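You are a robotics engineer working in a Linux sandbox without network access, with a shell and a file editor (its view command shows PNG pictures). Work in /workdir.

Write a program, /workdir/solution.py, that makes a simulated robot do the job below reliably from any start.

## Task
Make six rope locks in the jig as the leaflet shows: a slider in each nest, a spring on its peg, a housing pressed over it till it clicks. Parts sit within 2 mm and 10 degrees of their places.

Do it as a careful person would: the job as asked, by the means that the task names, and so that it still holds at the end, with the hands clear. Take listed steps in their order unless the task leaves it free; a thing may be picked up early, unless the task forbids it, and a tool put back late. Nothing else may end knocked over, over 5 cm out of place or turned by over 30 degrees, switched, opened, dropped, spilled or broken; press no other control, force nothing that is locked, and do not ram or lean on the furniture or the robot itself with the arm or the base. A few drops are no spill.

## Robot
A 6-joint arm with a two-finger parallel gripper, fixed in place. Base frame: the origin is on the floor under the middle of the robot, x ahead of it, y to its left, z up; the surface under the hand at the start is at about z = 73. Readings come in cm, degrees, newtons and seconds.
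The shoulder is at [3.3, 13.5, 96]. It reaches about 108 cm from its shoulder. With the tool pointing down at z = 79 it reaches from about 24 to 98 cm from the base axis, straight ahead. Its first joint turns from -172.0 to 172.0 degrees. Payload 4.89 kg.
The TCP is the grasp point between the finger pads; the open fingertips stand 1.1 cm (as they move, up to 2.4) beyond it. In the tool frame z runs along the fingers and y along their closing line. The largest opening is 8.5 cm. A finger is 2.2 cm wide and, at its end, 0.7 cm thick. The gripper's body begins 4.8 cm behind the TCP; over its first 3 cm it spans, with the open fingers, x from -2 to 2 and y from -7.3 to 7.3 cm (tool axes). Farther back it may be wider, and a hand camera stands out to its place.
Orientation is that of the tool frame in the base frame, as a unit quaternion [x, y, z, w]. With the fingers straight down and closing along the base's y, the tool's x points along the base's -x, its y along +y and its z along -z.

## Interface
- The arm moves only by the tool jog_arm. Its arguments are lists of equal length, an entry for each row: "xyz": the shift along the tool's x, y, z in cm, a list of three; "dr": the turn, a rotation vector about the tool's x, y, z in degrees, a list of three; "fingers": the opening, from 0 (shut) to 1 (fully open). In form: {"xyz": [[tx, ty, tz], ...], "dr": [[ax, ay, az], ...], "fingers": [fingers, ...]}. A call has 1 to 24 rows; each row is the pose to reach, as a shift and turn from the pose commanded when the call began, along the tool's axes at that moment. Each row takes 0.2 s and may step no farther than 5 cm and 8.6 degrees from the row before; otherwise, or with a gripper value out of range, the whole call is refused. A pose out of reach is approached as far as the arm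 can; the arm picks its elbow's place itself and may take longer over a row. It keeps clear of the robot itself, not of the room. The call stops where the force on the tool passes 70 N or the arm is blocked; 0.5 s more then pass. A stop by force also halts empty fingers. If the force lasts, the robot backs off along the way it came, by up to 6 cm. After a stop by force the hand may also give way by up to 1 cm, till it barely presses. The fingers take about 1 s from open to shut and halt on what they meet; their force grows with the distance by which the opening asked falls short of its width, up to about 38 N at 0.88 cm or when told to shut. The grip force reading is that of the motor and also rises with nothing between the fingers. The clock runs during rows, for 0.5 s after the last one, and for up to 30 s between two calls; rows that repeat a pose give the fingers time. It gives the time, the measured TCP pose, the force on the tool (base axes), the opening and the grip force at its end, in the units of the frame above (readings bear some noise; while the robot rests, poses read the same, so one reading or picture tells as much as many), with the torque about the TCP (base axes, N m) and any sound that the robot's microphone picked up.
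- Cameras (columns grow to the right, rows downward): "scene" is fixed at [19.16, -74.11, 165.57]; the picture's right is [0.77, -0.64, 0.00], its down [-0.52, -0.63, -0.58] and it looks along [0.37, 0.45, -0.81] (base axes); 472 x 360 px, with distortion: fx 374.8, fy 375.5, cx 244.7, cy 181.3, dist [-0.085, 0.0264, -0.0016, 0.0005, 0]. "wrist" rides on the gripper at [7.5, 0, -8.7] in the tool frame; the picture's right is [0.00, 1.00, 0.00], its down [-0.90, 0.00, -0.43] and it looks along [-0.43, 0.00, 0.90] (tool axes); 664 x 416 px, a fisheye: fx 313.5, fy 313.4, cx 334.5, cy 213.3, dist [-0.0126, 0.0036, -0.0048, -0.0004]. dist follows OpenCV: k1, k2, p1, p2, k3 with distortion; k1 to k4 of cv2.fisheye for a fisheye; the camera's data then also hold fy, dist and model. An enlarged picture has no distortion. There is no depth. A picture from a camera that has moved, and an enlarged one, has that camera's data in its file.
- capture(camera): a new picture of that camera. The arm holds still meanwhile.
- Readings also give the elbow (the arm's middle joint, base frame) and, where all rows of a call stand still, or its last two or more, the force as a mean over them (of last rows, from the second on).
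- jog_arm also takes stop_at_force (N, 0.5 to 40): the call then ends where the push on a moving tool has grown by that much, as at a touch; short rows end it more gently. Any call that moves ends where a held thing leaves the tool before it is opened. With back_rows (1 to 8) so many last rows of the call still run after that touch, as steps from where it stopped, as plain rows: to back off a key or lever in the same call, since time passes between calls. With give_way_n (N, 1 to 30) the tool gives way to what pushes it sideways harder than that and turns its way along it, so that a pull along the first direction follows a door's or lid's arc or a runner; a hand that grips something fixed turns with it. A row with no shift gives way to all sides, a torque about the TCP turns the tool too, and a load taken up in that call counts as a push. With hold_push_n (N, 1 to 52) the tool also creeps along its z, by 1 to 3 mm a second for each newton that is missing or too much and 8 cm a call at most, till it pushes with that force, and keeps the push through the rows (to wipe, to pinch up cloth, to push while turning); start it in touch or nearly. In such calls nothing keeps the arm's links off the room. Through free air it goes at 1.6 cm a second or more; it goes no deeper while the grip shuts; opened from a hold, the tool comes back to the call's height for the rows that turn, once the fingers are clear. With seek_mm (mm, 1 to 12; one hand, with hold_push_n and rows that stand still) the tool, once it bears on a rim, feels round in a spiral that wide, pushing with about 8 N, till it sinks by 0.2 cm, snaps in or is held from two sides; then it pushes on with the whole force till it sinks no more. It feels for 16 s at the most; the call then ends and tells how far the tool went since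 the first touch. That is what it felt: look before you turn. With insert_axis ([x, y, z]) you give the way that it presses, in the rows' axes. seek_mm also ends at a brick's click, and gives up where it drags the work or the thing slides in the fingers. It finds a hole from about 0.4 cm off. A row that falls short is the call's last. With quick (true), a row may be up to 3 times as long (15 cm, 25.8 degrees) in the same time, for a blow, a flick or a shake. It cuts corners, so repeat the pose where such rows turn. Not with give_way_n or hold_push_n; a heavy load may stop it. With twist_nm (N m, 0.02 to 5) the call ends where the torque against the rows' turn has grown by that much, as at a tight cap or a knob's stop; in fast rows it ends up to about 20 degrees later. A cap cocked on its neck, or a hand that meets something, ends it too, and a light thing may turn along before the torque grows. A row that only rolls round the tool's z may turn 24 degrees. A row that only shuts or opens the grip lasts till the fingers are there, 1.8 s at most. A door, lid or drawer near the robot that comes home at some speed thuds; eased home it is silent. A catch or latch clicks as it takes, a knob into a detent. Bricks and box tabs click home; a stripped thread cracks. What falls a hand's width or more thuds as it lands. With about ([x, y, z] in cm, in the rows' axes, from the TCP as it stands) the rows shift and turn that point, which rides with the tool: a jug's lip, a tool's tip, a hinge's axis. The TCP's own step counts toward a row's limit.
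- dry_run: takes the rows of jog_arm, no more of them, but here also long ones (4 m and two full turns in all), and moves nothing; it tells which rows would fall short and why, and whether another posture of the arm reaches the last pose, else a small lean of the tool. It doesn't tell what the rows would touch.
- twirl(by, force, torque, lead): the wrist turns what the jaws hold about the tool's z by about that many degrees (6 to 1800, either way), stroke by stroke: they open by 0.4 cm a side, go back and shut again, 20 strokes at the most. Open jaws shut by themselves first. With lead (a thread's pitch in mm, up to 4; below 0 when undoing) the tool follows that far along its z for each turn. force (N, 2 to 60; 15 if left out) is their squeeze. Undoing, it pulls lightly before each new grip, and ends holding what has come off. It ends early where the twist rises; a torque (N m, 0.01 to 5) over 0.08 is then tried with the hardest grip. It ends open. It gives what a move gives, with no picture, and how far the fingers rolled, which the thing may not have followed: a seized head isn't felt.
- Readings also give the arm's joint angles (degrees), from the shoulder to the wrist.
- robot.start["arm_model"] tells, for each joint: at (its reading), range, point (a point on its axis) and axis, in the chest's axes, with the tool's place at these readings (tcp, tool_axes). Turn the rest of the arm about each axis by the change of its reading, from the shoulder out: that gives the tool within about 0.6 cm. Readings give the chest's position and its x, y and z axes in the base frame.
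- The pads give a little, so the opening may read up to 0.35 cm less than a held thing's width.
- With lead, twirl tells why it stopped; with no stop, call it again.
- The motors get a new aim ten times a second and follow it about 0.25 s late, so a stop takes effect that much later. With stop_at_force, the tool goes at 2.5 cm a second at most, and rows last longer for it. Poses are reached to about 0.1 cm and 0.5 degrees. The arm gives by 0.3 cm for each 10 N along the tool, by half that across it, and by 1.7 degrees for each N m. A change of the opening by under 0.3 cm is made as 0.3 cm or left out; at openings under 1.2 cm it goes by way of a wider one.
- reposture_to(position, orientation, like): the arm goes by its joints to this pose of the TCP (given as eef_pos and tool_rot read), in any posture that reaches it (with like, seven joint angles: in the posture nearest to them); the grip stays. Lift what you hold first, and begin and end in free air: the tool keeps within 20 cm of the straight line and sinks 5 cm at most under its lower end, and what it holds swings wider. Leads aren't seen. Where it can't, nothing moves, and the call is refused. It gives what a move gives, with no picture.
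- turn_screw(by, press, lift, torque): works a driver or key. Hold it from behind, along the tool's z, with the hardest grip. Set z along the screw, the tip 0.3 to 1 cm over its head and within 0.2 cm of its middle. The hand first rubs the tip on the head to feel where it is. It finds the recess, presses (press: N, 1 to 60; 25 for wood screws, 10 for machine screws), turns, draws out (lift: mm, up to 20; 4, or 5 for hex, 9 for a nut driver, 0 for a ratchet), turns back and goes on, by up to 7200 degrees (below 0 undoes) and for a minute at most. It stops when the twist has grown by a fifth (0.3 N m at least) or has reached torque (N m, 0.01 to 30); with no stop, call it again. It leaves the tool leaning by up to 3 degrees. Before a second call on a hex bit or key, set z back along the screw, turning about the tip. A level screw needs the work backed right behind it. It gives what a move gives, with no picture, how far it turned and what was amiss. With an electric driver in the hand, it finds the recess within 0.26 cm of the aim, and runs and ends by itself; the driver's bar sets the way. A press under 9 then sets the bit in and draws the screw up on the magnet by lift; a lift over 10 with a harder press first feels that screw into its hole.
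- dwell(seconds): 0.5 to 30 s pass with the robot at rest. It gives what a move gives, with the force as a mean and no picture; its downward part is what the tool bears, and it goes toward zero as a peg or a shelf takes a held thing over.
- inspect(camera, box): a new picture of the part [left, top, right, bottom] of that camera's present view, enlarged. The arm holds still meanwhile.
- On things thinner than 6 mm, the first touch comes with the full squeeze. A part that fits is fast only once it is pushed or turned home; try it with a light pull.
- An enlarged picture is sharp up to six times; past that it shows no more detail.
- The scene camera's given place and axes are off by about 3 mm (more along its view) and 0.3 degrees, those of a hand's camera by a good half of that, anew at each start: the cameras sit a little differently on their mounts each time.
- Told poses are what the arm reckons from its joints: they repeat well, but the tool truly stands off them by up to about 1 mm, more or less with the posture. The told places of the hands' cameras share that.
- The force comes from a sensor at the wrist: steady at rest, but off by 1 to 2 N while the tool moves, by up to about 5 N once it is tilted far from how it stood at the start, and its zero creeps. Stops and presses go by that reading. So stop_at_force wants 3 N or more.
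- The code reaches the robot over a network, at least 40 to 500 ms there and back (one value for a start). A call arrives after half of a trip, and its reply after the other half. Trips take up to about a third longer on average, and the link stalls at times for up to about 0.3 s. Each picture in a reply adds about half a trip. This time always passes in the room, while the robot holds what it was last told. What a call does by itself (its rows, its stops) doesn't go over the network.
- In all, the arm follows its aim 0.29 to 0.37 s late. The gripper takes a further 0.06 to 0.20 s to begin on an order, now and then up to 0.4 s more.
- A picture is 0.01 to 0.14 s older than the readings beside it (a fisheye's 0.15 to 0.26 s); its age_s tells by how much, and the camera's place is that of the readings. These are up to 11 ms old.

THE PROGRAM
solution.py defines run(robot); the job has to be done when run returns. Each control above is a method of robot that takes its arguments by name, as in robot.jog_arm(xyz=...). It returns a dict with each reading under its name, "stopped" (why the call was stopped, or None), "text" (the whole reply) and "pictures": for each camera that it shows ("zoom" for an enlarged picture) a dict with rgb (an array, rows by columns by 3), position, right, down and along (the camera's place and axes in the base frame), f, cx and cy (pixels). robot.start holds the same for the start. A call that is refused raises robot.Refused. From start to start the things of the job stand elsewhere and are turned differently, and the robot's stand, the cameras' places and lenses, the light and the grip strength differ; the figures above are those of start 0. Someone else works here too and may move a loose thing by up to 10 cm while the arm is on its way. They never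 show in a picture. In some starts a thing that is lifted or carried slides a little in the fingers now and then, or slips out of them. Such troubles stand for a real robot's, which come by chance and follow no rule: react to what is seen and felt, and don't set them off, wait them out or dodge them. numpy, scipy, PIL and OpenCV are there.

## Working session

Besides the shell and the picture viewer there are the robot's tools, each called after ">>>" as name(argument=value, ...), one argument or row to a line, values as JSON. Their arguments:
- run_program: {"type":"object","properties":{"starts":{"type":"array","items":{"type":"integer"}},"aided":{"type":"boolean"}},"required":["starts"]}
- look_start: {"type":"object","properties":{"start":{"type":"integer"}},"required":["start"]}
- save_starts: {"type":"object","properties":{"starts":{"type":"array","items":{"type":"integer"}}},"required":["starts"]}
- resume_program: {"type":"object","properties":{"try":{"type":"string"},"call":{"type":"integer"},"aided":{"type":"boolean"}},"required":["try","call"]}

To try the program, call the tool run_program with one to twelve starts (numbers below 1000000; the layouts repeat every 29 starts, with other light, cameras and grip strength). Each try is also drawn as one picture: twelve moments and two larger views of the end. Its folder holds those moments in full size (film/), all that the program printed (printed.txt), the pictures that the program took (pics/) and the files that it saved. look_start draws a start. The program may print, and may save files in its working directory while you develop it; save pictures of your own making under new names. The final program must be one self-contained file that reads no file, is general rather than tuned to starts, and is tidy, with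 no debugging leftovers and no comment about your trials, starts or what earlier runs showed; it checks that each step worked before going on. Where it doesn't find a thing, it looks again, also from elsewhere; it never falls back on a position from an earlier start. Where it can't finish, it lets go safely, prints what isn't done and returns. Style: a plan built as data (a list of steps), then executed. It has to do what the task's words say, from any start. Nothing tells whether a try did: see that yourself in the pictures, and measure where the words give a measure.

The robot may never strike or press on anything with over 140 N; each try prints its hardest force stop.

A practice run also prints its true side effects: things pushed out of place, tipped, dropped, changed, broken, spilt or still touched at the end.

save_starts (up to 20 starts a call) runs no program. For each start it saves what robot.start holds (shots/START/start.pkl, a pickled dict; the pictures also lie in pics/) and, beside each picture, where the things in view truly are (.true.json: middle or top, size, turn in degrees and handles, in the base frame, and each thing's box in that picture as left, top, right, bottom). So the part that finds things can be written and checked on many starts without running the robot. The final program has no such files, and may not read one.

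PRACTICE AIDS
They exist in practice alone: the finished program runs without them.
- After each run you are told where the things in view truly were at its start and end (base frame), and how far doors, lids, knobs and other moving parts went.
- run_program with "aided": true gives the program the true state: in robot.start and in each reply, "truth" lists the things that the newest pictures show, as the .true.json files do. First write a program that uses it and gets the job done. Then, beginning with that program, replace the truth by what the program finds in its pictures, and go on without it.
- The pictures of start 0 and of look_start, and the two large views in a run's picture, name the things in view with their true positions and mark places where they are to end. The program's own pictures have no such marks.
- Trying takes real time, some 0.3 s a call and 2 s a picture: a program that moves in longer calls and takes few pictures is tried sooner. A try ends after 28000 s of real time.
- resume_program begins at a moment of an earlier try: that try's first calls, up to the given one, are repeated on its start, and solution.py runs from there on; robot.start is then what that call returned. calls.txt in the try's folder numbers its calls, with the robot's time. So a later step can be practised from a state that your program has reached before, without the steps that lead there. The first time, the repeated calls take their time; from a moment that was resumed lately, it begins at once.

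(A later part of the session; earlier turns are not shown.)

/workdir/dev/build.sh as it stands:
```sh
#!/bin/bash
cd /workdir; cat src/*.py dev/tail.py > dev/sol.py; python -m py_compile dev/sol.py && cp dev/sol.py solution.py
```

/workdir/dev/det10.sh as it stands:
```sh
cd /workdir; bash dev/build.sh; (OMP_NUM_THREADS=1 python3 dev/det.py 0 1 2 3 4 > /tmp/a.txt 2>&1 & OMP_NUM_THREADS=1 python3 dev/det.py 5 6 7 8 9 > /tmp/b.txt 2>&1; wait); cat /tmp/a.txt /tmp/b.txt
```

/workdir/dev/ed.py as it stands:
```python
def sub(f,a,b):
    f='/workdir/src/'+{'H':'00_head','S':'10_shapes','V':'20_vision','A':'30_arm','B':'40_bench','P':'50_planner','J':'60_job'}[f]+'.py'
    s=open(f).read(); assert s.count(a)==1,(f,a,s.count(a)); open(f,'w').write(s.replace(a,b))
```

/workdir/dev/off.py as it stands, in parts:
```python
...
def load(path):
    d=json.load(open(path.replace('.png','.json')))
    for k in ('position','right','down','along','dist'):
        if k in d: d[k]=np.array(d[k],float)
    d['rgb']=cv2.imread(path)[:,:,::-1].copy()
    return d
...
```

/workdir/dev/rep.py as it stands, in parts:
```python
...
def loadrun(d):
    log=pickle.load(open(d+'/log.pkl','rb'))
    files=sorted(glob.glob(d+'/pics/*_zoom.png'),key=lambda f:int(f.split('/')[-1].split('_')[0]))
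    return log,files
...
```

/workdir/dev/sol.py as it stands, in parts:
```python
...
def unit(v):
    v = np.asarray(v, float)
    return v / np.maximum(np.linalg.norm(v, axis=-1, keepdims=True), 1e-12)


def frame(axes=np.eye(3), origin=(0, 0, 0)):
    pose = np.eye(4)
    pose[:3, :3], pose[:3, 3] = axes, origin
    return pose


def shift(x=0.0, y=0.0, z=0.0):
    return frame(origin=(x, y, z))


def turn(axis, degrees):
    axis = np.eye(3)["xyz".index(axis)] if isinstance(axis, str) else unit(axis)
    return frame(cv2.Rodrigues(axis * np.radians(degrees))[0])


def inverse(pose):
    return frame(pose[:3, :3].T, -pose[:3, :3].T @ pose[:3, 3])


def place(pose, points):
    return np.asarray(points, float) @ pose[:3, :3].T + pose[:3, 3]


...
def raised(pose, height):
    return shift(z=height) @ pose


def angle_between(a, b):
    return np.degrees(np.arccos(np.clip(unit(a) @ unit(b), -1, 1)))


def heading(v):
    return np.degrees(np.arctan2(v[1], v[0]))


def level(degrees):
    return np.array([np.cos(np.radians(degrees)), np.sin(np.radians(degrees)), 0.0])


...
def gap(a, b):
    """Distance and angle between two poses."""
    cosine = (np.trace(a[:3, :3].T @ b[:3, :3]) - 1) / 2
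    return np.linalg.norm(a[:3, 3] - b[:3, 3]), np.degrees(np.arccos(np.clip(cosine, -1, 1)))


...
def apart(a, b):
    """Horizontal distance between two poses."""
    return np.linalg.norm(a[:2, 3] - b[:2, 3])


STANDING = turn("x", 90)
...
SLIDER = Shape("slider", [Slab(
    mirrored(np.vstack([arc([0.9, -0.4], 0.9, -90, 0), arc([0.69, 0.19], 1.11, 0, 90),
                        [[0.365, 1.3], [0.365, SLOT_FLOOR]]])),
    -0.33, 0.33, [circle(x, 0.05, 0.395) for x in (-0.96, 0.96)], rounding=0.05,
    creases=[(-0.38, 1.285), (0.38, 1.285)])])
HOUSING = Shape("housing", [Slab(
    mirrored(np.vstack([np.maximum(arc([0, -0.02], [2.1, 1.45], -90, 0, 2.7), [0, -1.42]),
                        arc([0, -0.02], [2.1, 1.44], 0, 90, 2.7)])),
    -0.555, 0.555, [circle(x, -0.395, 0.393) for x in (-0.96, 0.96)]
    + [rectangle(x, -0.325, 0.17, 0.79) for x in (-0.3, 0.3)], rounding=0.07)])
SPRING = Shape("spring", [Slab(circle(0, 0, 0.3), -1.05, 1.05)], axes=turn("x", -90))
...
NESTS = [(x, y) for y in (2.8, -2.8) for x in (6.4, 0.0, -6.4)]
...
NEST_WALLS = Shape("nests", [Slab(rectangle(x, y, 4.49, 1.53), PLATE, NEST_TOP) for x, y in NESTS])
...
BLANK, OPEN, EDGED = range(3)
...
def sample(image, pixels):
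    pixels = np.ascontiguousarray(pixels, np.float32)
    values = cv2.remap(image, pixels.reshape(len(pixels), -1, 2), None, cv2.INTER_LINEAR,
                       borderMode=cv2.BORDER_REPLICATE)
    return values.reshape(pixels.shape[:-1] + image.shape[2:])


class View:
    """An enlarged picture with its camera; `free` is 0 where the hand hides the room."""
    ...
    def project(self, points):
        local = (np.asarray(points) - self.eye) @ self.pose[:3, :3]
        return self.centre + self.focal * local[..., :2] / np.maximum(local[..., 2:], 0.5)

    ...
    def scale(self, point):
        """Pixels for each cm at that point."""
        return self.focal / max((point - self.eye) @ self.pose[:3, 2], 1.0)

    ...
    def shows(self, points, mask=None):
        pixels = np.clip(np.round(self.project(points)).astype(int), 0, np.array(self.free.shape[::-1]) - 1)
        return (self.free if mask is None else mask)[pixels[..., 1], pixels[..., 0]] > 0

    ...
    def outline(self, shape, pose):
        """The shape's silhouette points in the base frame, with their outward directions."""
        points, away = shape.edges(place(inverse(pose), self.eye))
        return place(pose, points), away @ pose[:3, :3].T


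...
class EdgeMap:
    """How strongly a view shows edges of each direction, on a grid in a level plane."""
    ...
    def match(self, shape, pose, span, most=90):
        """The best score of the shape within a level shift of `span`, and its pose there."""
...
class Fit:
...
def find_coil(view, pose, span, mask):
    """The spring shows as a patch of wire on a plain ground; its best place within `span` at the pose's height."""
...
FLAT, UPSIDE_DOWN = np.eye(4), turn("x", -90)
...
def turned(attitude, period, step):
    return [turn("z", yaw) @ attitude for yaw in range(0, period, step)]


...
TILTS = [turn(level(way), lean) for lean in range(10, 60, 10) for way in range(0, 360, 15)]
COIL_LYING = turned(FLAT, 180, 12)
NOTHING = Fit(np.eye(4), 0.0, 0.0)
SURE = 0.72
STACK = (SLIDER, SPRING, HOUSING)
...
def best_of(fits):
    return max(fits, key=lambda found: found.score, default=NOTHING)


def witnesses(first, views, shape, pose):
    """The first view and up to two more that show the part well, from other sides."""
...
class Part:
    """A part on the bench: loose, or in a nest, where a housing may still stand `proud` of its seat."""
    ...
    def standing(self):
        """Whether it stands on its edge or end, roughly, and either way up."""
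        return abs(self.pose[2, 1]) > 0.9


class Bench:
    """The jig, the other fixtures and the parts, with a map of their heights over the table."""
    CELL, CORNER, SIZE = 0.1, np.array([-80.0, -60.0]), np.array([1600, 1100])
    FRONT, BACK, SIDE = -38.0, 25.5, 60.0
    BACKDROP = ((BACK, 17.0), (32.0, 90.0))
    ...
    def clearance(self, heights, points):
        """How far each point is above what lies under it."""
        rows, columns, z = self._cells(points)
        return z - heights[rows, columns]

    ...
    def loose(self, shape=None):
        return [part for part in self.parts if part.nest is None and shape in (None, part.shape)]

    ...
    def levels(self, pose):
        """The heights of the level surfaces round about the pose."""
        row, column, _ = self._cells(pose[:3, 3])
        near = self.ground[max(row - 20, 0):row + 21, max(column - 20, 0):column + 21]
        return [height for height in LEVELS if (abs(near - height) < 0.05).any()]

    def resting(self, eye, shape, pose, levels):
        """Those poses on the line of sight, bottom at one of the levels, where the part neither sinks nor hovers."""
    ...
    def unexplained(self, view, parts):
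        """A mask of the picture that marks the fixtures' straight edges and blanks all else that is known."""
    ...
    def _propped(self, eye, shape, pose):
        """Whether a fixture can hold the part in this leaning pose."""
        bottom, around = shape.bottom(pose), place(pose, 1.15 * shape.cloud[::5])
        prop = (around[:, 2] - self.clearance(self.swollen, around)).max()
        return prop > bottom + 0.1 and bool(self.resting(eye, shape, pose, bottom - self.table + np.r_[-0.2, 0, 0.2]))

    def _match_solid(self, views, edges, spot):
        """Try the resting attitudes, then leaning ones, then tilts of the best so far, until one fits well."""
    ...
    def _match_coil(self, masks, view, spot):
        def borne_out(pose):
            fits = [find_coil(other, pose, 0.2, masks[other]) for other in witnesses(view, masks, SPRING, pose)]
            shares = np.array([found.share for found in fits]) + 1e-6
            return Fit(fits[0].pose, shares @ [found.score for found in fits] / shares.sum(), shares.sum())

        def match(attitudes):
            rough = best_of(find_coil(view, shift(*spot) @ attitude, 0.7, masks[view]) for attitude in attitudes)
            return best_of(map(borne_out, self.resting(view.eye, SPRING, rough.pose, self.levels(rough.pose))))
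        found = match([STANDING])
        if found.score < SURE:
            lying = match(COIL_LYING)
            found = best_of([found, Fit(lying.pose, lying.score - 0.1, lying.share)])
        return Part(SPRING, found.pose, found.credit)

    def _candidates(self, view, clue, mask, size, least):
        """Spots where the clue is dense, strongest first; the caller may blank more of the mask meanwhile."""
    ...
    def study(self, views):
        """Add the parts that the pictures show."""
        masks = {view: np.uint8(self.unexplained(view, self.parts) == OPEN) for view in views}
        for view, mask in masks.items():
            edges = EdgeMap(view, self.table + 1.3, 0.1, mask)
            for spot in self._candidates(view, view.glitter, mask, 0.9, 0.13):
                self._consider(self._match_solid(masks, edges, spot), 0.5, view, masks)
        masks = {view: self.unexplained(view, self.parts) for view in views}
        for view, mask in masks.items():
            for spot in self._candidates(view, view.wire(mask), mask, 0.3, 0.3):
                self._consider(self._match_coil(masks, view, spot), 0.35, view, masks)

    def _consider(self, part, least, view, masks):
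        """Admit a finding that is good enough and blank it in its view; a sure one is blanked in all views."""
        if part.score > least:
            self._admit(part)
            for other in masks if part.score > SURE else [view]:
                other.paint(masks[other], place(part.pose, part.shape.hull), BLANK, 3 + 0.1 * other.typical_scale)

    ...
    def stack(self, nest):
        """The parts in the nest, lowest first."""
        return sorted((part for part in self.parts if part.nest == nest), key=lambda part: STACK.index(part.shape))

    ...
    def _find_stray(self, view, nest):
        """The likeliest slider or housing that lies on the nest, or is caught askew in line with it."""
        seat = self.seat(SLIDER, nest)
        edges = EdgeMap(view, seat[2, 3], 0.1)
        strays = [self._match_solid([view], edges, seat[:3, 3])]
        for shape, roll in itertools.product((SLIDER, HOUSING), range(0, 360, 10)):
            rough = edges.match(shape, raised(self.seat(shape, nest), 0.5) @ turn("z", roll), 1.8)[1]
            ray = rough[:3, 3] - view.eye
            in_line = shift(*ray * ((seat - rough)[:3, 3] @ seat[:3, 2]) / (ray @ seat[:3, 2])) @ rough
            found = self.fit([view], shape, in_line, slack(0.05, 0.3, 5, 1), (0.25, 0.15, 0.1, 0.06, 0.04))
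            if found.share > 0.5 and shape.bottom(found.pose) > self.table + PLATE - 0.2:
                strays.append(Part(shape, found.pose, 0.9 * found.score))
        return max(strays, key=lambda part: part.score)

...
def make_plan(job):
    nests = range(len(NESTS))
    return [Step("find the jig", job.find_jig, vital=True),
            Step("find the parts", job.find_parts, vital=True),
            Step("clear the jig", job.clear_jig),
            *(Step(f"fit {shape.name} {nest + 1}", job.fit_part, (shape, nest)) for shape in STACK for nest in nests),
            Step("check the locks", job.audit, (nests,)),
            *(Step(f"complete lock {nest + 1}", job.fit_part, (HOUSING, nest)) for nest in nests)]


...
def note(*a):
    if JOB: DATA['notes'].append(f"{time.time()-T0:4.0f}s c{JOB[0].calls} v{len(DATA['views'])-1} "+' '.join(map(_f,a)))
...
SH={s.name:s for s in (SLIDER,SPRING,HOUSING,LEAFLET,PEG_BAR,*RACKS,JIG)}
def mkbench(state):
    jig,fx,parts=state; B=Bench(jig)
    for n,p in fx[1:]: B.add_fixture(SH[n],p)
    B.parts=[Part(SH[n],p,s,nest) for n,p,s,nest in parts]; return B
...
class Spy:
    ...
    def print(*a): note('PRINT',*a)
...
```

View /workdir/dev/o.png

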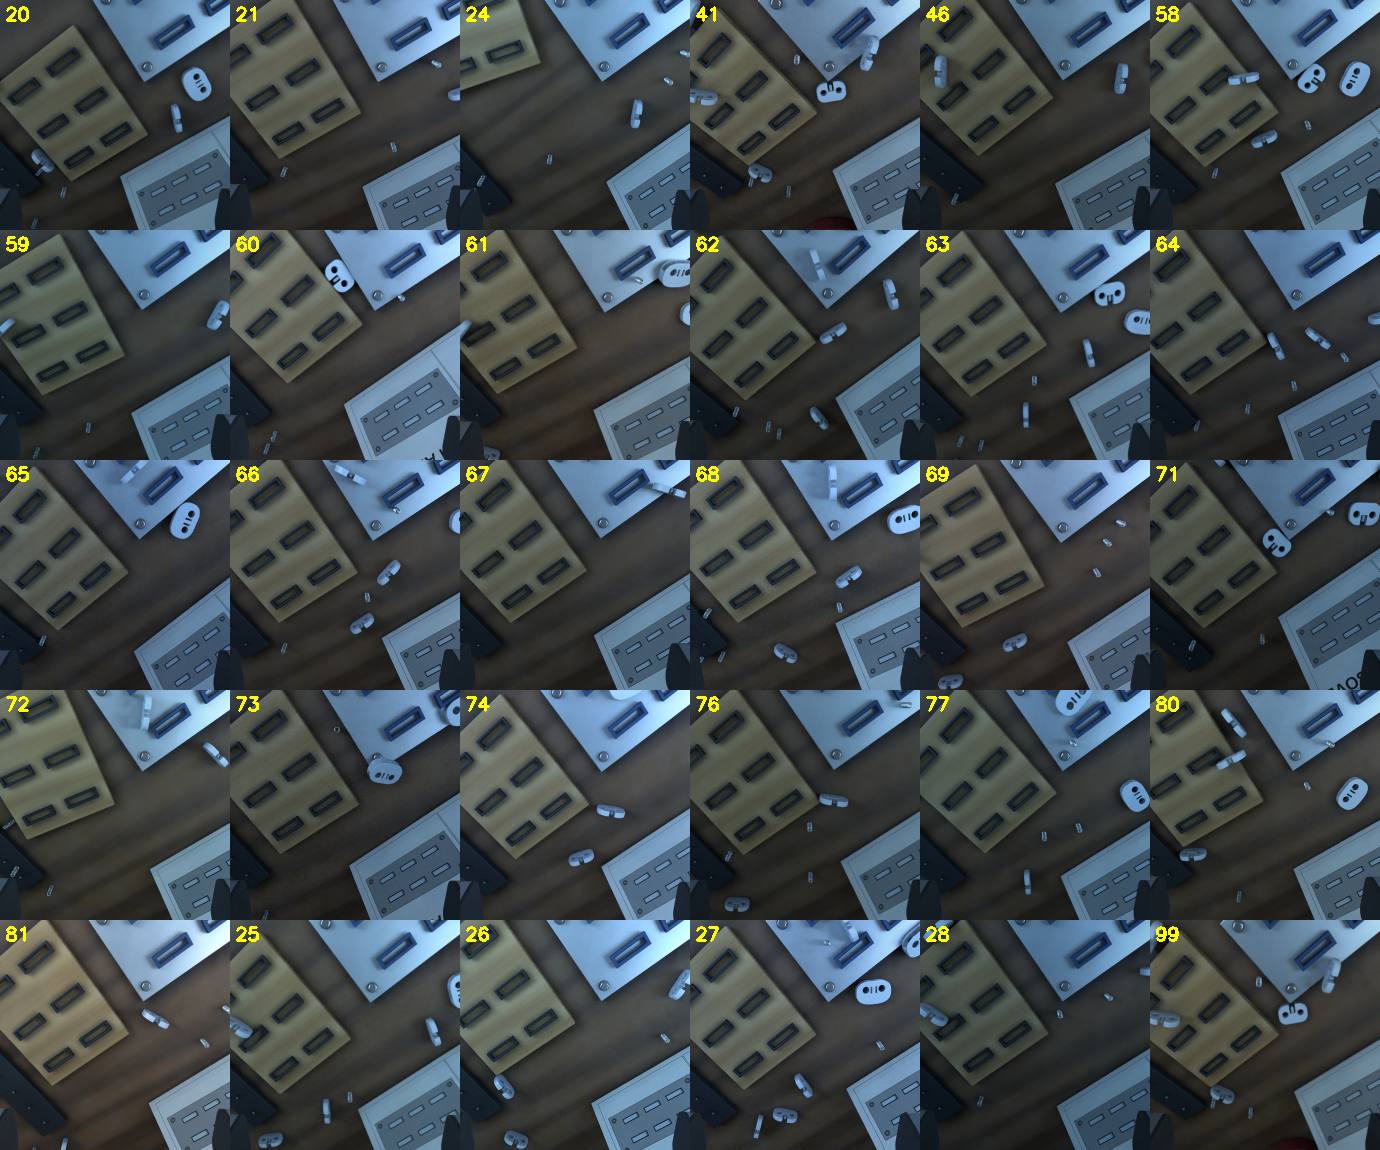

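```bash
cd /workdir/dev; python -c "import mujoco; print(mujoco.__version__)"; for g in osmesa egl; do MUJOCO_GL=$g timeout 60 python - <<'E' 2>&1 | tail -1
import mujoco,time
m=mujoco.MjModel.from_xml_string('<mujoco><worldbody><light pos="0 0 1"/><geom type="box" size=".1 .1 .1"/></worldbody></mujoco>'); d=mujoco.MjData(m); mujoco.mj_forward(m,d)
r=mujoco.Renderer(m,480,480); r.update_scene(d); t=time.time(); im=r.render(); print('ok',im.mean(),time.time()-t)
E
done; cat mc.py | head -70; python -c "
import json,glob,cv2
f=sorted(glob.glob('/workdir/runs/043_start25/pics/*_zoom.png'))[3]; print(cv2.imread(f).shape, open(f.replace('.png','.json')).read()[:600])"
```

```text
3.10.0
AttributeError: 'NoneType' object has no attribute 'glGetError'
AttributeError: 'NoneType' object has no attribute 'eglQueryString'
"""Monte Carlo: dropped parts round full nests; is there a grasp?"""
from rep import *
import sol,multiprocessing as mp,collections
RUNS=['030_start20','030_start24']+[f'032_start{s}' for s in (5,12,14,17,21)]
ST={r:pickle.load(open(f'/workdir/dev/solid_{r}.pkl','rb')) for r in RUNS}
def setup(kind,seed):
    rng=np.random.default_rng(seed); run=RUNS[seed%len(RUNS)]
    job=Job(Fake(int(run.split('start')[1]))); b=job.bench=mkbench(ST[run]); shape=SH[kind]; n=rng.integers(0,6)
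    b.parts=[Part(s,b.seat(s,k),nest=k) for s in STACK[:STACK.index(shape)+1] for k in range(6 if s is not shape else n)]
    H=b.heights(b.parts)
    while True:
        uv=rng.uniform([-14,-8],[14,8]) if rng.random()<.4 else rng.uniform([-5,-18],[42,16])*[-1 if shape is HOUSING else 1,1]
        pose=b.jig@shift(*uv,shape.half[2])@turn('z',rng.uniform(0,360))
        c=b.clearance(H,place(pose,shape.cloud*[1,1,0]))-shape.half[2]
        if np.ptp(c)<.05 and c.min()>-1.3: pose=raised(pose,-c.min()); break
    p=Part(shape,pose,.8); b.parts.append(p); return job,p
def one(a):
    job,p=setup(*a); t=time.time(); pl=job.planner(p); g=pl.moving_grasp(p); k='ok'
    if g is None: g=pl.cramped_grasp(p); k='cramped'
    if g is None:
        k='NONE'
        if hasattr(pl,'shove') and pl.shove(p): k='shove'
    elif g.attitude[2,1]<.9: k+='-ends' if p.shape is SPRING and g.width>1.5 else '-flat'
    return a,k,time.time()-t,place(job.bench.to_jig,p.centre),heading((job.bench.to_jig@p.pose)[:3,1])
if __name__=='__main__':
    cv2.setNumThreads(1)
    with mp.Pool(2) as P:
        for kind,n in zip(sys.argv[1::2],sys.argv[2::2]):
            R=P.map(one,[(kind,s) for s in range(int(n))],1); print(kind,dict(collections.Counter(r[1] for r in R)),f'max {max(r[2] for r in R):.0f}s')
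            print('  ',[(r[0][1],*r[3][:2].round(1).tolist(),round(r[4])%180) for r in R if r[1]=='NONE'])
            pickle.dump(R,open(f'mc_{kind}.pkl','wb'))
(664, 664, 3) {"position": [52.65, -26.43, 91.23], "right": [0.4869, 0.8735, -0.0007], "down": [0.7874, -0.4385, 0.4334], "along": [0.3782, -0.2115, -0.9013], "f": 539.6, "cx": 331.8, "cy": 408.9, "age_s": 0.213}
```

```bash
cd /workdir/dev; cat > syn.py <<'E'
"""own test layouts: my part models dropped on my fixture models, painted into real survey pictures"""
import os; os.environ['OMP_NUM_THREADS']=os.environ['OPENBLAS_NUM_THREADS']='1'; os.environ['MUJOCO_GL']='disable'
from rep import *
import sol,copy,mujoco,multiprocessing as mp,collections
from scipy.spatial import ConvexHull
cv2.setNumThreads(1)
RUNS=[r.split('/')[-1] for r in sorted(glob.glob('/workdir/runs/03[3-7]_*'))]
def base(run):
    fn=f'/tmp/base_{run}.pkl'
    if not os.path.exists(fn):
        log,files=loadrun('/workdir/runs/'+run); st=[s for s in log['states'] if s['step']=='clear the jig'][0]
        c0=[s for s in log['states'] if s['step']=='find the parts'][0]['call']
        k=sum(v['call']<=c0 for v in log['views']); idx=list(range(k-5,k+10))
        pickle.dump((st['state'],st['corr'],[(files[i],log['views'][i]['free']) for i in idx]),open(fn,'wb'))
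    return pickle.load(open(fn,'rb'))
def fmt(a): return ' '.join(f'{x:.6f}' for x in np.ravel(a))
def quat(p): q=Rotation.from_matrix(p[:3,:3]).as_quat(); return np.r_[q[3],q[:3]]
def world(b,shape,others=()):
    g=['<geom type="plane" size="2 2 .1"/>']
    def box(p,lo,hi): lo,hi=np.array(lo),np.array(hi); g.append(f'<geom type="box" size="{fmt((hi-lo)/200)}" pos="{fmt(place(p,(lo+hi)/2)/100)}" quat="{fmt(quat(p))}"/>')
    for sh,pose in b.fixtures:
        p=b.to_jig@pose@sh.axes
        for s in sh.slabs:
            lo,hi=s.outline.min(0),s.outline.max(0)
            if len(s.outline)>4: g.append(f'<geom type="cylinder" size="{(hi-lo)[0]/200*.8} {(s.high-s.low)/200}" pos="{fmt(place(p,np.r_[(lo+hi)/2,(s.low+s.high)/2])/100)}"/>')
            elif s.holes or s in NEST_WALLS.seen:
                w=.32
                for a,c in (((lo[0],lo[1]),(hi[0],lo[1]+w)),((lo[0],hi[1]-w),(hi[0],hi[1])),((lo[0],lo[1]),(lo[0]+w,hi[1])),((hi[0]-w,lo[1]),(hi[0],hi[1]))): box(p,(*a,s.low),(*c,s.high))
            else: box(p,(*lo,s.low),(*hi,s.high))
    def geom(sh,extra=''):
        return f'<geom type="mesh" mesh="{sh.name}" {extra}/>'
    for o in others:
        p=b.to_jig@o.pose; g.append(f'<body pos="{fmt(p[:3,3]/100)}" quat="{fmt(quat(p))}">{geom(o.shape)}</body>')
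    meshes=''.join(f'<mesh name="{sh.name}" vertex="{fmt(sh.hull[ConvexHull(sh.hull).vertices]/100)}"/>' for sh in STACK)
    return mujoco.MjModel.from_xml_string(f'<mujoco><option timestep="0.0005" cone="elliptic" integrator="implicitfast"><flag multiccd="enable"/></option><default><geom friction="0.5 0.0005 0.0001" condim="6" solref="0.003 1"/></default><asset>{meshes}</asset><worldbody>{"".join(g)}<body name="p"><freejoint/>{geom(shape)}</body></worldbody></mujoco>')
def settle(b,shape,pose,m,vel=None):
    d=mujoco.MjData(m); p=b.to_jig@pose; d.qpos[:3]=p[:3,3]/100; d.qpos[3:]=quat(p)
    if vel is not None: d.qvel[:]=vel
    for _ in range(12):
        mujoco.mj_step(m,d,500)
        if abs(d.qvel).max()<.02: break
    return b.jig@frame(Rotation.from_quat(d.qpos[[4,5,6,3]]).as_matrix(),d.qpos[:3]*100)
def scatter(b,rng,kinds,real,wild=.25):
    new=[]; M={}; near=cv2.dilate(np.where(b.ground<2.5,b.ground,0),np.ones((25,25)))
    for shape in kinds:
        m=M.get(shape) or M.setdefault(shape,world(b,shape))
        for _ in range(300):
            uv=rng.uniform([-14,-8],[14,8]) if rng.random()<.45 else rng.uniform([-32,-12],[40,12])
            pose=b.jig@shift(*uv)@turn('z',rng.uniform(0,360))@STANDING@turn('x',rng.normal(0,12 if shape is HOUSING else 1.5)+(rng.choice([-22,22]) if shape is HOUSING else 0)); h=.2
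            if b.clearance(near,pose[:3,3])>-.5: continue
            if rng.random()<wild: pose[:3,:3]=Rotation.random(random_state=rng).as_matrix(); h=2.5
            c=b.clearance(b.ground,place(pose,shape.cloud)).min()
            if c<-4.5: continue
            pose=settle(b,shape,raised(pose,h-c),m)
            if all(apart(pose,o.pose)>(1.5 if shape is SPRING else 2.5)+(1.5 if o.shape.name=='spring' else 2.5) for o in real+new): new.append(Part(shape,pose)); break
    return new
FIELD={}
def field(shape):
    if shape not in FIELD:
        s=shape.slabs[0]; im=np.zeros((400,500),np.uint8)
        for loop,v in [(s.outline,1)]+[(h,0) for h in s.holes]: cv2.fillPoly(im,[np.round((loop+[2.5,2])*100).astype(np.int32)],v)
        FIELD[shape]=(cv2.distanceTransform(1-im,cv2.DIST_L2,5)-cv2.distanceTransform(im,cv2.DIST_L2,5))/100
    return FIELD[shape]
def sdf(shape,p):
    if shape is SPRING:
        y=np.clip(p[:,1],-1.0,1.0); ph=np.arctan2(p[:,2],p[:,0])/2/np.pi; pitch=.21; r=np.hypot(p[:,0],p[:,2])-.265
        dy=((y/pitch-ph+.5)%1-.5)*pitch
        return np.minimum(np.hypot(r,np.hypot(dy,p[:,1]-y)),np.hypot(r,abs(p[:,1])-1.015))-.036
    s=shape.slabs[0]; q=np.clip(p[:,:2],[-2.45,-1.95],[2.45,1.95]); r=s.rounding
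    from scipy.ndimage import map_coordinates
    a=map_coordinates(field(shape),((q+[2.5,2])*100).T[::-1],order=1)+np.linalg.norm(p[:,:2]-q,axis=1)*.7+r; c=abs(p[:,2])-s.high+r
    d=np.minimum(np.maximum(a,c),0)+np.hypot(np.maximum(a,0),np.maximum(c,0))-r
    if shape is SLIDER: return np.minimum(d,np.maximum(np.hypot(p[:,0],p[:,2])-.18,abs(p[:,1]-.5)-.45))
    return np.maximum(d,-np.maximum.reduce([abs(p[:,2])-.37,abs(p[:,0])-1.85,p[:,1]-.4]))
def paint(pic,v,b,part,white,rng):
    px=v.project(place(part.pose,part.shape.hull*1.05)); H,W=v.free.shape
    if ((place(part.pose,part.shape.hull)-v.eye)@v.pose[:3,2]).min()<3: return
    lo=np.clip(np.floor(px.min(0)).astype(int)-4,0,[W,H]); hi=np.clip(np.ceil(px.max(0)).astype(int)+5,0,[W,H])
    if (hi-lo).min()<3: return
    k=2 if (hi-lo).max()<130 else 1
    x,y=np.meshgrid(*(lo[i]+(np.arange((hi-lo)[i]*k)+.5)/k-.5 for i in (0,1)))
    rays=unit(np.c_[(np.c_[x.ravel(),y.ravel()]-v.centre)/v.focal,np.ones(x.size)])@v.pose[:3,:3].T@part.pose[:3,:3]
    eye=place(inverse(part.pose),v.eye+rng.normal(0,.03,3)); D=np.linalg.norm(eye); t=np.full(x.size,D-2.6); live=np.arange(x.size); hit=np.zeros(x.size,bool)
    for _ in range(70):
        d=sdf(part.shape,eye+rays[live]*t[live,None]); t[live]+=.9*d; hit[live[d<.006]]=True; live=live[(d>=.006)&(t[live]<D+2.6)]
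        if not len(live): break
    if not hit.any(): return
    p=eye+rays[hit]*t[hit,None]; n=unit(np.stack([sdf(part.shape,p+e*.015)-sdf(part.shape,p-e*.015) for e in np.eye(3)],1))
    ao=np.clip(sdf(part.shape,p+n*.6)/.6,0,1) if part.shape is not SPRING else np.clip(np.hypot(p[:,0],p[:,2])/.05-5,0,1)
    n=n@part.pose[:3,:3].T; P=place(part.pose,p); L=unit(b.jig[:3,3]+b.jig[:3,:3]@[-8,10,45]-part.centre)
    shade=(.42+.1*n[:,2]+.5*np.clip(n@L,0,1))*(.55+.45*ao)
    u=place(b.to_jig,part.centre); shade*=np.interp(np.hypot(u[0]+2,u[1]-2),[14,26],[1,.6])
    ray=(v.eye-P)/(v.eye[2]-P[:,2:]); tight=cv2.erode(b.ground,np.ones((2,2)))
    seen=~(b.clearance(tight,P+ray*np.arange(.1,2,.1)[:,None,None])<-.03).any(0)
    a=np.zeros(x.size,np.float32); c=np.zeros(x.size,np.float32); a[hit]=seen; c[hit]=seen*shade
    blur=max(.6,.45*v.focal/313)
    a,c=(cv2.GaussianBlur(cv2.resize(z.reshape(x.shape),tuple(hi-lo),interpolation=cv2.INTER_AREA),(0,0),blur)*v.free[lo[1]:hi[1],lo[0]:hi[0]] for z in (a,c))
    o=pic['rgb'][lo[1]:hi[1],lo[0]:hi[0]]
    o[:]=np.clip(o*(1-a[...,None])+c[...,None]*white+a[...,None]*rng.normal(0,2,o.shape),0,255)
def mkv(pic,corr,free):
    v=View(pic,corr); v.free=np.unpackbits(free)[:v.free.size].reshape(v.free.shape); v.rgb=pic['rgb']; return v
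CLONE={s.name:copy.copy(s) for s in STACK}
KINDS=dict(all=[HOUSING,SLIDER,SPRING]*3,solid=[HOUSING,SLIDER]*4,spring=[SPRING]*6)
def case(seed,kinds='all'):
    run=RUNS[seed%len(RUNS)]; st,corr,vs=base(run); b=mkbench(st); real=b.parts; fn=f'/tmp/syn_{kinds}_{seed}.pkl'
    if not os.path.exists(fn):
        rng=np.random.default_rng(seed); new=scatter(b,rng,KINDS[kinds],real); pics=[]
        for f,free in vs:
            pic=off.load(f); v=mkv(pic,corr,free)
            pts=place(b.jig,[(x,y,1) for x in np.arange(-11,12,2) for y in (-1,0,1)]); ok=v.shows(pts)
            tab=place(b.jig,[(x,y,0) for x in np.arange(-50,51,3) for y in np.arange(-25,12,3)]); tab=tab[v.shows(tab)&(b.clearance(b.ground,tab)>-.1)]
            pics.append((pic,v,np.percentile(sample(v.image,v.project(pts[ok])),40,axis=0) if ok.sum()>20 else None))
        white=np.minimum(np.median([w for _,_,w in pics if w is not None],0)*rng.uniform(1.05,1.35),250)
        for pic,v,_ in pics:
            for p in sorted(new,key=lambda p:-np.linalg.norm(p.centre-v.eye)): paint(pic,v,b,p,white,rng)
        pickle.dump(([(p.shape.name,p.pose) for p in new],[dict(p,rgb=cv2.imencode('.png',p['rgb'])[1]) for p,_,_ in pics]),open(fn,'wb'))
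    new,pics=pickle.load(open(fn,'rb')); new=[Part(SH[n],p) for n,p in new]
    views=[mkv(dict(p,rgb=cv2.imdecode(p['rgb'],1)),corr,free) for p,(_,free) in zip(pics,vs)]
    b.parts=[Part(CLONE[p.shape.name],p.pose,1.0,nest=99) for p in real]
    return b,views,new
def error(p,q):
    if p.shape is SPRING: a=angle_between(p.pose[:3,1],q.pose[:3,1]); a=min(a,180-a)
    else: a=min(gap(p.pose@turn('y',y),q.pose)[1] for y in (0,180))
    return gap(p.pose,q.pose)[0],a
def kind(p): 
    z=abs(p.pose[2,:3]); return p.shape.name[:2]+('-stand' if z[1]>.995 else '-flat' if (z[1]<.1 if p.shape is SPRING else z[2]>.995) else '-lean')
def one(a):
    b,views,new=case(*a); t=time.time(); b.study(views)
    if hasattr(b,'comb') and any(len([q for q in b.loose(s) if q.score>.5])<sum(p.shape is s for p in new) for s in STACK): b.comb(views)
    t=time.time()-t; out=[]
    for k,p in enumerate(new):
        q=min(b.loose(p.shape),key=lambda q:apart(p.pose,q.pose),default=None); e=error(p,q) if q else (9,9)
        out.append((a[0],k,kind(p),'miss' if e[0]>1.5 else 'ok' if e[0]<.3 and e[1]<(14 if p.shape is SPRING else 8) else 'off',q.score if e[0]<=1.5 else 0,e,place(b.to_jig,p.centre)))
    for q in b.loose():
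        if not any(p.shape is q.shape and gap(p.pose,q.pose)[0]<1.5 for p in new): out.append((a[0],-1,kind(q),'extra',q.score,(min(apart(q.pose,p.pose) for p in new),0),place(b.to_jig,q.centre)))
    return out,t
def crops(a,k,n=3,S=230):
    b,views,new=case(*a); c=new[k].centre if np.isscalar(k) else place(b.jig,k)
    vs=sorted([v for v in views if v.shows(c)],key=lambda v:-v.scale(c))[:n]; ims=[]
    for v in vs:
        s=S/(8*v.scale(c)); x,y=v.project(c); ims.append(cv2.warpAffine(v.rgb[:,:,::-1],np.float32([[s,0,S/2-s*x],[0,s,S/2-s*y]]),(S,S),flags=cv2.INTER_CUBIC))
    ims+=[np.zeros((S,S,3),np.uint8)]*(n-len(ims))
    return cv2.putText(np.hstack(ims),f'{a[0]}:{k}',(4,18),0,.6,(0,255,255),2)
def sheet(ims,cols):
    while len(ims)%cols: ims.append(ims[0]*0)
    cv2.imwrite('/workdir/dev/o.png',np.vstack([np.hstack(ims[k:k+cols]) for k in range(0,len(ims),cols)]))
if __name__=='__main__':
    kinds=sys.argv[1]
    if ':' in sys.argv[2]: sheet([crops((int(a.split(':')[0]),kinds),int(a.split(':')[1]),2) for a in sys.argv[2:]],3); sys.exit()
    with mp.Pool(2) as P: R=P.map(one,[(s,kinds) for s in range(int(sys.argv[2]),int(sys.argv[3]))],1)
    A=[o for r,_ in R for o in r]; pickle.dump(A,open('/tmp/synres.pkl','wb')); print(f'time mean {np.mean([t for _,t in R]):.0f} max {max(t for _,t in R):.0f}')
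    for k in sorted({o[2] for o in A}):
        print(k,dict(collections.Counter(o[3] for o in A if o[2]==k)),' '.join(f'{o[0]}:{o[1]}'+('' if o[3]=='miss' else f'({o[4]:.2f},{o[5][0]:.1f},{o[5][1]:.0f})') for o in A if o[2]==k and o[3]!='ok')[:330])
E
time timeout 570 python syn.py all 0 12
```

```text
time mean 27 max 35
ho-flat {'ok': 5} 
ho-lean {'ok': 22, 'miss': 1} 3:3
ho-stand {'ok': 6, 'off': 1, 'miss': 1} 6:6(0.68,0.4,33) 8:6
sl-flat {'miss': 1, 'ok': 12} 0:4
sl-lean {'ok': 9} 
sl-stand {'ok': 12, 'miss': 2, 'extra': 1} 3:1 3:4 3:-1(0.54,43.3,0)
sp-flat {'ok': 10, 'off': 1} 2:8(0.46,1.0,90)
sp-lean {'off': 2, 'miss': 1} 3:5(0.38,0.4,30) 8:8 11:5(0.35,0.1,32)
sp-stand {'ok': 19, 'extra': 5, 'off': 2, 'miss': 1} 0:-1(0.46,1.1,0) 1:2(0.47,0.6,0) 1:5(0.63,0.3,0) 1:-1(0.37,11.0,0) 2:-1(0.37,6.3,0) 2:-1(0.37,16.6,0) 3:-1(0.37,0.7,0) 8:5
real	3m5.611s
user	5m55.721s
sys	0m2.112s
```

```bash
cd /workdir/dev; python syn.py all 3:3 6:6 8:6 0:4 3:1 3:4 2:8 3:5 8:8 1:2 1:5 8:5
```

```text
(no output)
```

View /workdir/dev/o.png

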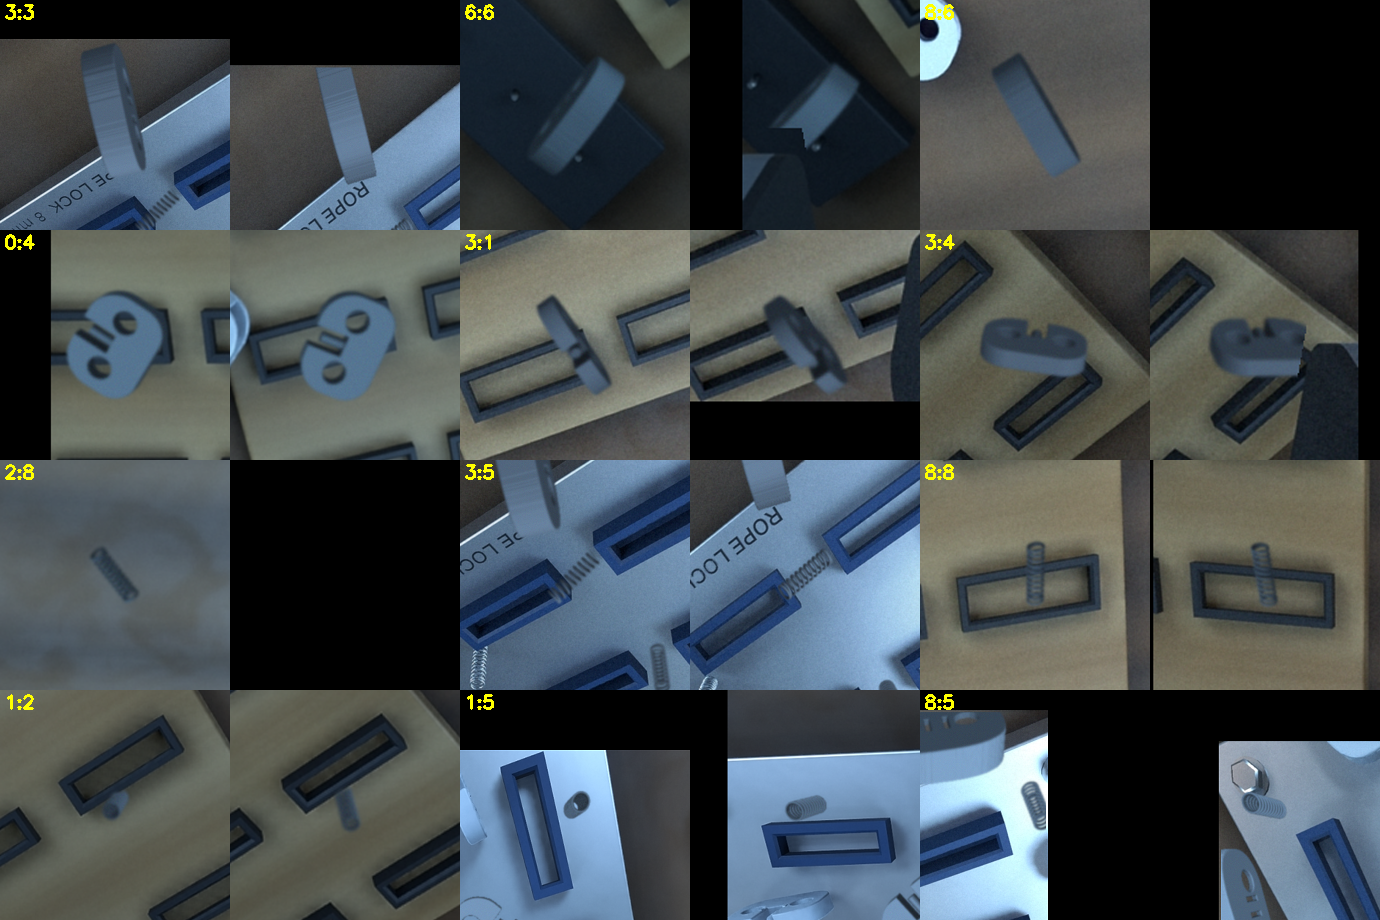

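```bash
cd /workdir/dev; python - <<'E'
import re
s=open('syn.py').read()
s=s.replace("    o=pic['rgb'][lo[1]:hi[1],lo[0]:hi[0]]\n","    o=pic['rgb'][lo[1]:hi[1],lo[0]:hi[0]]\n    if white is None: return P[seen],n[seen],ao[seen],o,a,c\n")
open('syn.py','w').write(s)
E
cat > q2.py <<'E'
from syn import *
rows=[]; sp=[]
for run in RUNS[::3]:
    st,corr,vs=base(run); b=mkbench(st); rng=np.random.default_rng(0); V=[mkv(off.load(f),corr,fr) for f,fr in vs]
    pts=place(b.jig,[(x,y+dy,1.8) for x,y in NESTS for dy in (-.62,.62)])
    ref=np.median(np.vstack([sample(v.image,v.project(pts[v.shows(pts)])) for v in V[1:5]]),0)
    for v in V:
        for p in b.parts:
            r=paint(dict(rgb=v.rgb),v,b,p,None,rng)
            if r is None or len(r[0])<50: continue
            P,n,ao,o,a,c=r; u=place(b.to_jig,p.centre)
            if p.shape is SPRING:
                m=a>.4
                if m.sum()>20: sp.append((u[0],u[1],np.percentile(o[m].mean(1),85)/ref.mean(),np.percentile(c[m],85)))
                continue
            col=sample(v.image,v.project(P)[:30000]); n=n[:30000]; ao=ao[:30000]; ok=v.shows(P[:30000])
            for k,m in ((1,n[:,2]>.9),(0,abs(n[:,2])<.2)):
                m=m&(ao>.9)&ok
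                if m.sum()>150: rows.append((k,u[0],u[1],*(np.median(col[m],0)/ref)))
R=np.array(rows); S=np.array(sp)
for k in (1,0):
  for lo,hi in ((-45,-25),(-25,-12),(-12,0),(0,12),(12,22),(22,32),(32,50)):
    m=(R[:,0]==k)&(R[:,1]>lo)&(R[:,1]<hi); s=(S[:,0]>lo)&(S[:,0]<hi)
    if m.any(): print(k,lo,hi,m.sum(),np.median(R[m,3:],0),np.percentile(R[m,4],[10,90]),np.median(S[s,2:],0) if s.any() and k else '')
E
python q2.py
```

```text
1 -45 -25 23 [4.86 3.18 1.89] [2.96 3.41] 
1 -25 -12 23 [4.44 3.08 2.01] [2.87 3.3 ] 
1 -12 0 153 [4.19 2.94 1.96] [2.64 3.21] [2.47 0.62]
1 0 12 132 [3.74 2.66 1.84] [2.46 3.05] [2.17 0.62]
1 12 22 29 [3.63 2.59 1.81] [2.39 2.85] [1.97 0.42]
1 22 32 28 [3.36 2.41 1.7 ] [2.12 2.59] [1.58 0.37]
1 32 50 14 [2.7  1.95 1.36] [1.67 2.45] [1.63 0.36]
0 -45 -25 24 [2.4  1.71 1.21] [1.46 1.89] 
0 -25 -12 24 [2.38 1.73 1.24] [1.39 2.17] 
0 -12 0 160 [2.13 1.55 1.13] [1.26 2.03] 
0 0 12 146 [2.22 1.62 1.17] [1.38 1.9 ] 
0 12 22 35 [2.06 1.5  1.08] [1.14 1.86] 
0 22 32 29 [2.1  1.45 1.02] [1.17 1.65] 
0 32 50 17 [1.69 1.21 0.87] [1.07 1.42] 
```

```bash
cd /workdir/dev; python - <<'E'
s=open('syn.py').read()
a=s.index("    shade=(.42"); b=s.index("    ray=(v.eye-P)")
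s=s[:a]+"""    u=place(b.to_jig,part.centre); shade=(.56+.44*np.clip(n[:,2],-.3,1)+.13*n@level(heading(L)))*(.55+.45*ao)*np.interp(u[0],[-35,0,27,40],[1.13,1,.86,.7])
    if part.shape is SPRING: shade=shade*1.25*(.55+.45*ao)
"""+s[b:]
a=s.index("            pts=place(b.jig,[(x,y,1)"); b=s.index("        for pic,v,_ in pics:")
s=s[:a]+"""            pics.append((pic,v,None))
        pts=place(b.jig,[(x,y+dy,1.8) for x,y in NESTS for dy in (-.62,.62)])
        white=np.median(np.vstack([sample(v.image,v.project(pts[v.shows(pts)])) for _,v,_ in pics[1:5]]),0)*[4,2.8,1.9]*rng.uniform(.9,1.08)
"""+s[b:]
s=s.replace("rng.normal(0,12 if shape is HOUSING else 1.5)+(rng.choice([-22,22])","rng.normal(0,8 if shape is HOUSING else 1.5)+(rng.choice([-32,32])")
open('syn.py','w').write(s)
E
rm /tmp/syn_*; time timeout 570 python syn.py all 0 25
```

```text
time mean 28 max 47
ho-flat {'ok': 19} 
ho-lean {'ok': 51, 'miss': 1} 0:6
ho-stand {'miss': 1, 'ok': 3} 1:6
sl-flat {'ok': 20} 
sl-lean {'ok': 21} 
sl-stand {'ok': 29, 'miss': 5, 'extra': 1} 1:7 3:1 3:4 3:-1(0.54,43.3,0) 10:1 12:7
sp-flat {'ok': 22, 'off': 3} 14:2(0.65,0.3,0) 16:8(0.54,0.6,1) 18:5(0.69,1.1,2)
sp-lean {'off': 2} 3:5(0.39,0.4,30) 11:5(0.41,0.1,32)
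sp-stand {'ok': 46, 'off': 2, 'extra': 5} 1:2(0.65,0.6,0) 1:5(0.61,0.3,0) 1:-1(0.37,11.0,0) 2:-1(0.37,6.3,0) 2:-1(0.37,16.6,0) 12:-1(0.36,0.6,0) 13:-1(0.40,6.2,0)
real	6m48.390s
user	12m51.703s
sys	0m3.897s
```

```bash
cd /workdir/dev; python syn.py all 0:6 1:6 1:7 3:1 10:1 12:7 14:2 16:8 18:5 1:2 1:5 11:5
```

```text
(no output)
```

View /workdir/dev/o.png

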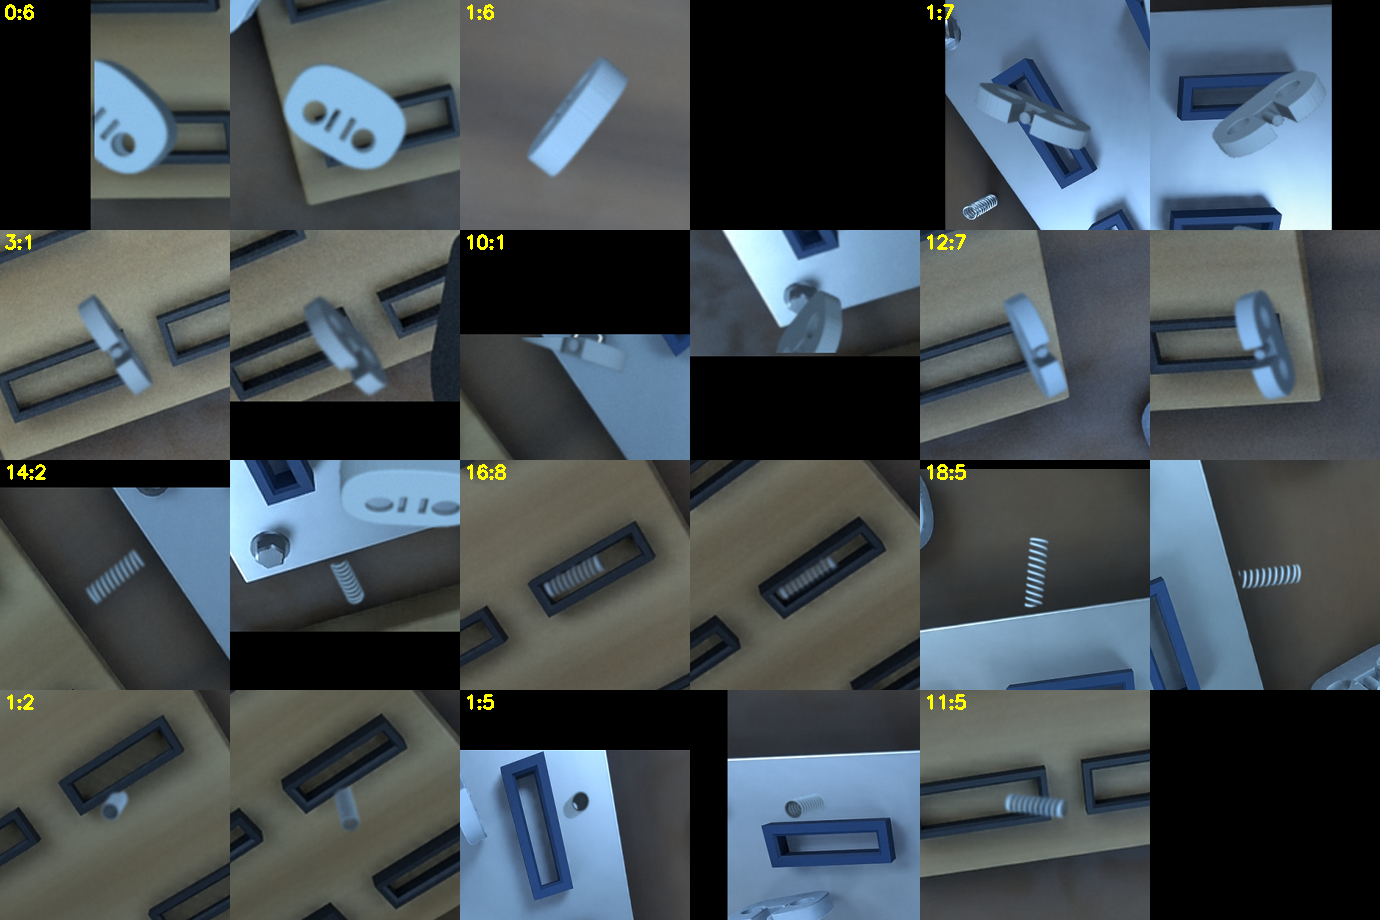

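```bash
cd /workdir/dev; cat > e.py <<'E'
from ed import sub
sub('B','''COIL_LYING = turned(FLAT, 180, 12)
''','''COIL_LYING = turned(FLAT, 180, 12)
COIL_LEANING = [pose for rise in (18, 30, 42, 54, 66) for pose in turned(turn("x", rise), 360, 12)]
''')
sub('B','''        def match(attitudes):
            rough = best_of(find_coil(view, shift(*spot) @ attitude, 0.7, masks[view]) for attitude in attitudes)
            return best_of(map(borne_out, self.resting(view.eye, SPRING, rough.pose, self.levels(rough.pose))))
        found = match([STANDING])
        if found.score < SURE:
            lying = match(COIL_LYING)
            found = best_of([found, Fit(lying.pose, lying.score - 0.1, lying.share)])
        return Part(SPRING, found.pose, found.credit)
''','''        best = NOTHING
        for attitudes, count, handicap in (([STANDING], 1, 0.0), (COIL_LYING, 1, 0.1), (COIL_LEANING, 16, 0.15)):
            roughs = sorted((find_coil(view, shift(*spot) @ attitude, 0.7, masks[view]) for attitude in attitudes),
                            key=lambda rough: -rough.score)
            poses = [pose for rough in roughs[:count] if rough.score > 0.2 + handicap
                     for pose in self.resting(view.eye, SPRING, rough.pose, self.levels(rough.pose))]
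            found = best_of(borne_out(pose) for pose in poses
                            if attitudes is not COIL_LEANING or self._propped(view.eye, SPRING, pose))
            best = best_of([best, Fit(found.pose, found.score - handicap, found.share)])
            if best.score > SURE - handicap:
                break
        return Part(SPRING, best.pose, best.credit)
''')
sub('B','''        masks = {view: np.uint8(self.unexplained(view, self.parts) == OPEN) for view in views}
        for view, mask in masks.items():
            edges = EdgeMap(view, self.table + 1.3, 0.1, mask)
            for spot in self._candidates(view, view.glitter, mask, 0.9, 0.13):
                self._consider(self._match_solid(masks, edges, spot), 0.5, view, masks)
''','''        masks = {view: np.uint8(self.unexplained(view, self.parts) == OPEN) for view in views}
        for view, mask in masks.items():
            edges = EdgeMap(view, self.table + 1.3, 0.1, mask)
            for spot in self._candidates(view, view.glitter, mask, 0.9, 0.13):
                self._consider(self._match_solid(masks, edges, spot), 0.5, view, masks)
        for view, mask in masks.items():
            if min(self.count(SLIDER, 0.6), self.count(HOUSING, 0.6)) < len(NESTS):
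                edges = EdgeMap(view, self.table + 1.3, 0.1)
                for spot in self._candidates(view, view.busy, mask, 0.9, 0.06):
                    part = self._match_solid(masks, edges, spot)
                    note('comb',part.shape.name,part.score,part.centre) #DEV
                    if not all(part.edge_on(other) for other in witnesses(view, masks, part.shape, part.pose)):
                        self._consider(part, 0.6, view, masks)
''')
sub('B','''        """Add the parts that the pictures show."""''','''        """Add the parts that the pictures show: those in the clear, any still missing among the fixtures, springs."""''')
sub('B','''        return abs(self.pose[2, 1]) > 0.9

''','''        return abs(self.pose[2, 1]) > 0.9

    def edge_on(self, view):
        """Whether the view shows little more of it than two straight lines, as a fixture might."""
        return abs(unit(view.eye - self.centre) @ self.pose[:3, 2]) < 0.25

''')
sub('B','''        return max(strays, key=lambda part: part.score)''','''        return max(strays, key=lambda part: part.score * (not part.edge_on(view)))''')
E
python e.py; bash build.sh; sed -i "s/^    if hasattr(b,'comb').*$//" syn.py; time timeout 570 python syn.py all 0 14
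```

```text
real	9m30.012s
user	0m0.323s
sys	0m0.067s
```

```bash
cd /workdir/dev; pkill -f syn.py; cat > q2.py <<'E'
from syn import *
import cProfile,pstats
N=[]; sol.note=lambda *a: N.append(a)
b,views,new=case(1); p=cProfile.Profile(); p.runcall(b.study,views)
import io; s=io.StringIO(); pstats.Stats(p,stream=s).sort_stats('cumtime').print_stats(16); print('\n'.join(l[:130] for l in s.getvalue().split('\n')[6:24]))
print(len(N),np.round(sorted([n[2] for n in N])[::-1][:30],2))
E
timeout 500 python q2.py
```

```text
(no output)
```

```bash
cd /workdir/dev; ps aux --sort=-%cpu | head -4 | cut -c1-150; head -3 q2.py; cat > q2.py <<'E'
from syn import *
import cProfile,pstats
N=[]; sol.note=lambda *a: N.append(a)
b,views,new=case(1); p=cProfile.Profile(); p.runcall(b.study,views)
import io; s=io.StringIO(); pstats.Stats(p,stream=s).sort_stats('cumtime').print_stats(16); print('\n'.join(l[:130] for l in s.getvalue().split('\n')[6:24]))
print(len(N),np.round(sorted([n[2] for n in N])[::-1][:30],2))
E
timeout 500 python q2.py
```

```text
USER       PID %CPU %MEM    VSZ   RSS TTY      STAT START   TIME COMMAND
root      5754  0.7  0.0      0     0 ?        I    12:46   0:00 [kworker/1:0-cgroup_pidlist_destroy]
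root         1  0.5  0.3  65764 13924 ?        S<Ll 07:23   1:39 /process_api --firecracker-init --addr 0.0.0.0:2024 --max-ws-buffer-size 32768 --bloc
from syn import *
import cProfile,pstats
N=[]; sol.note=lambda *a: N.append(a)
```

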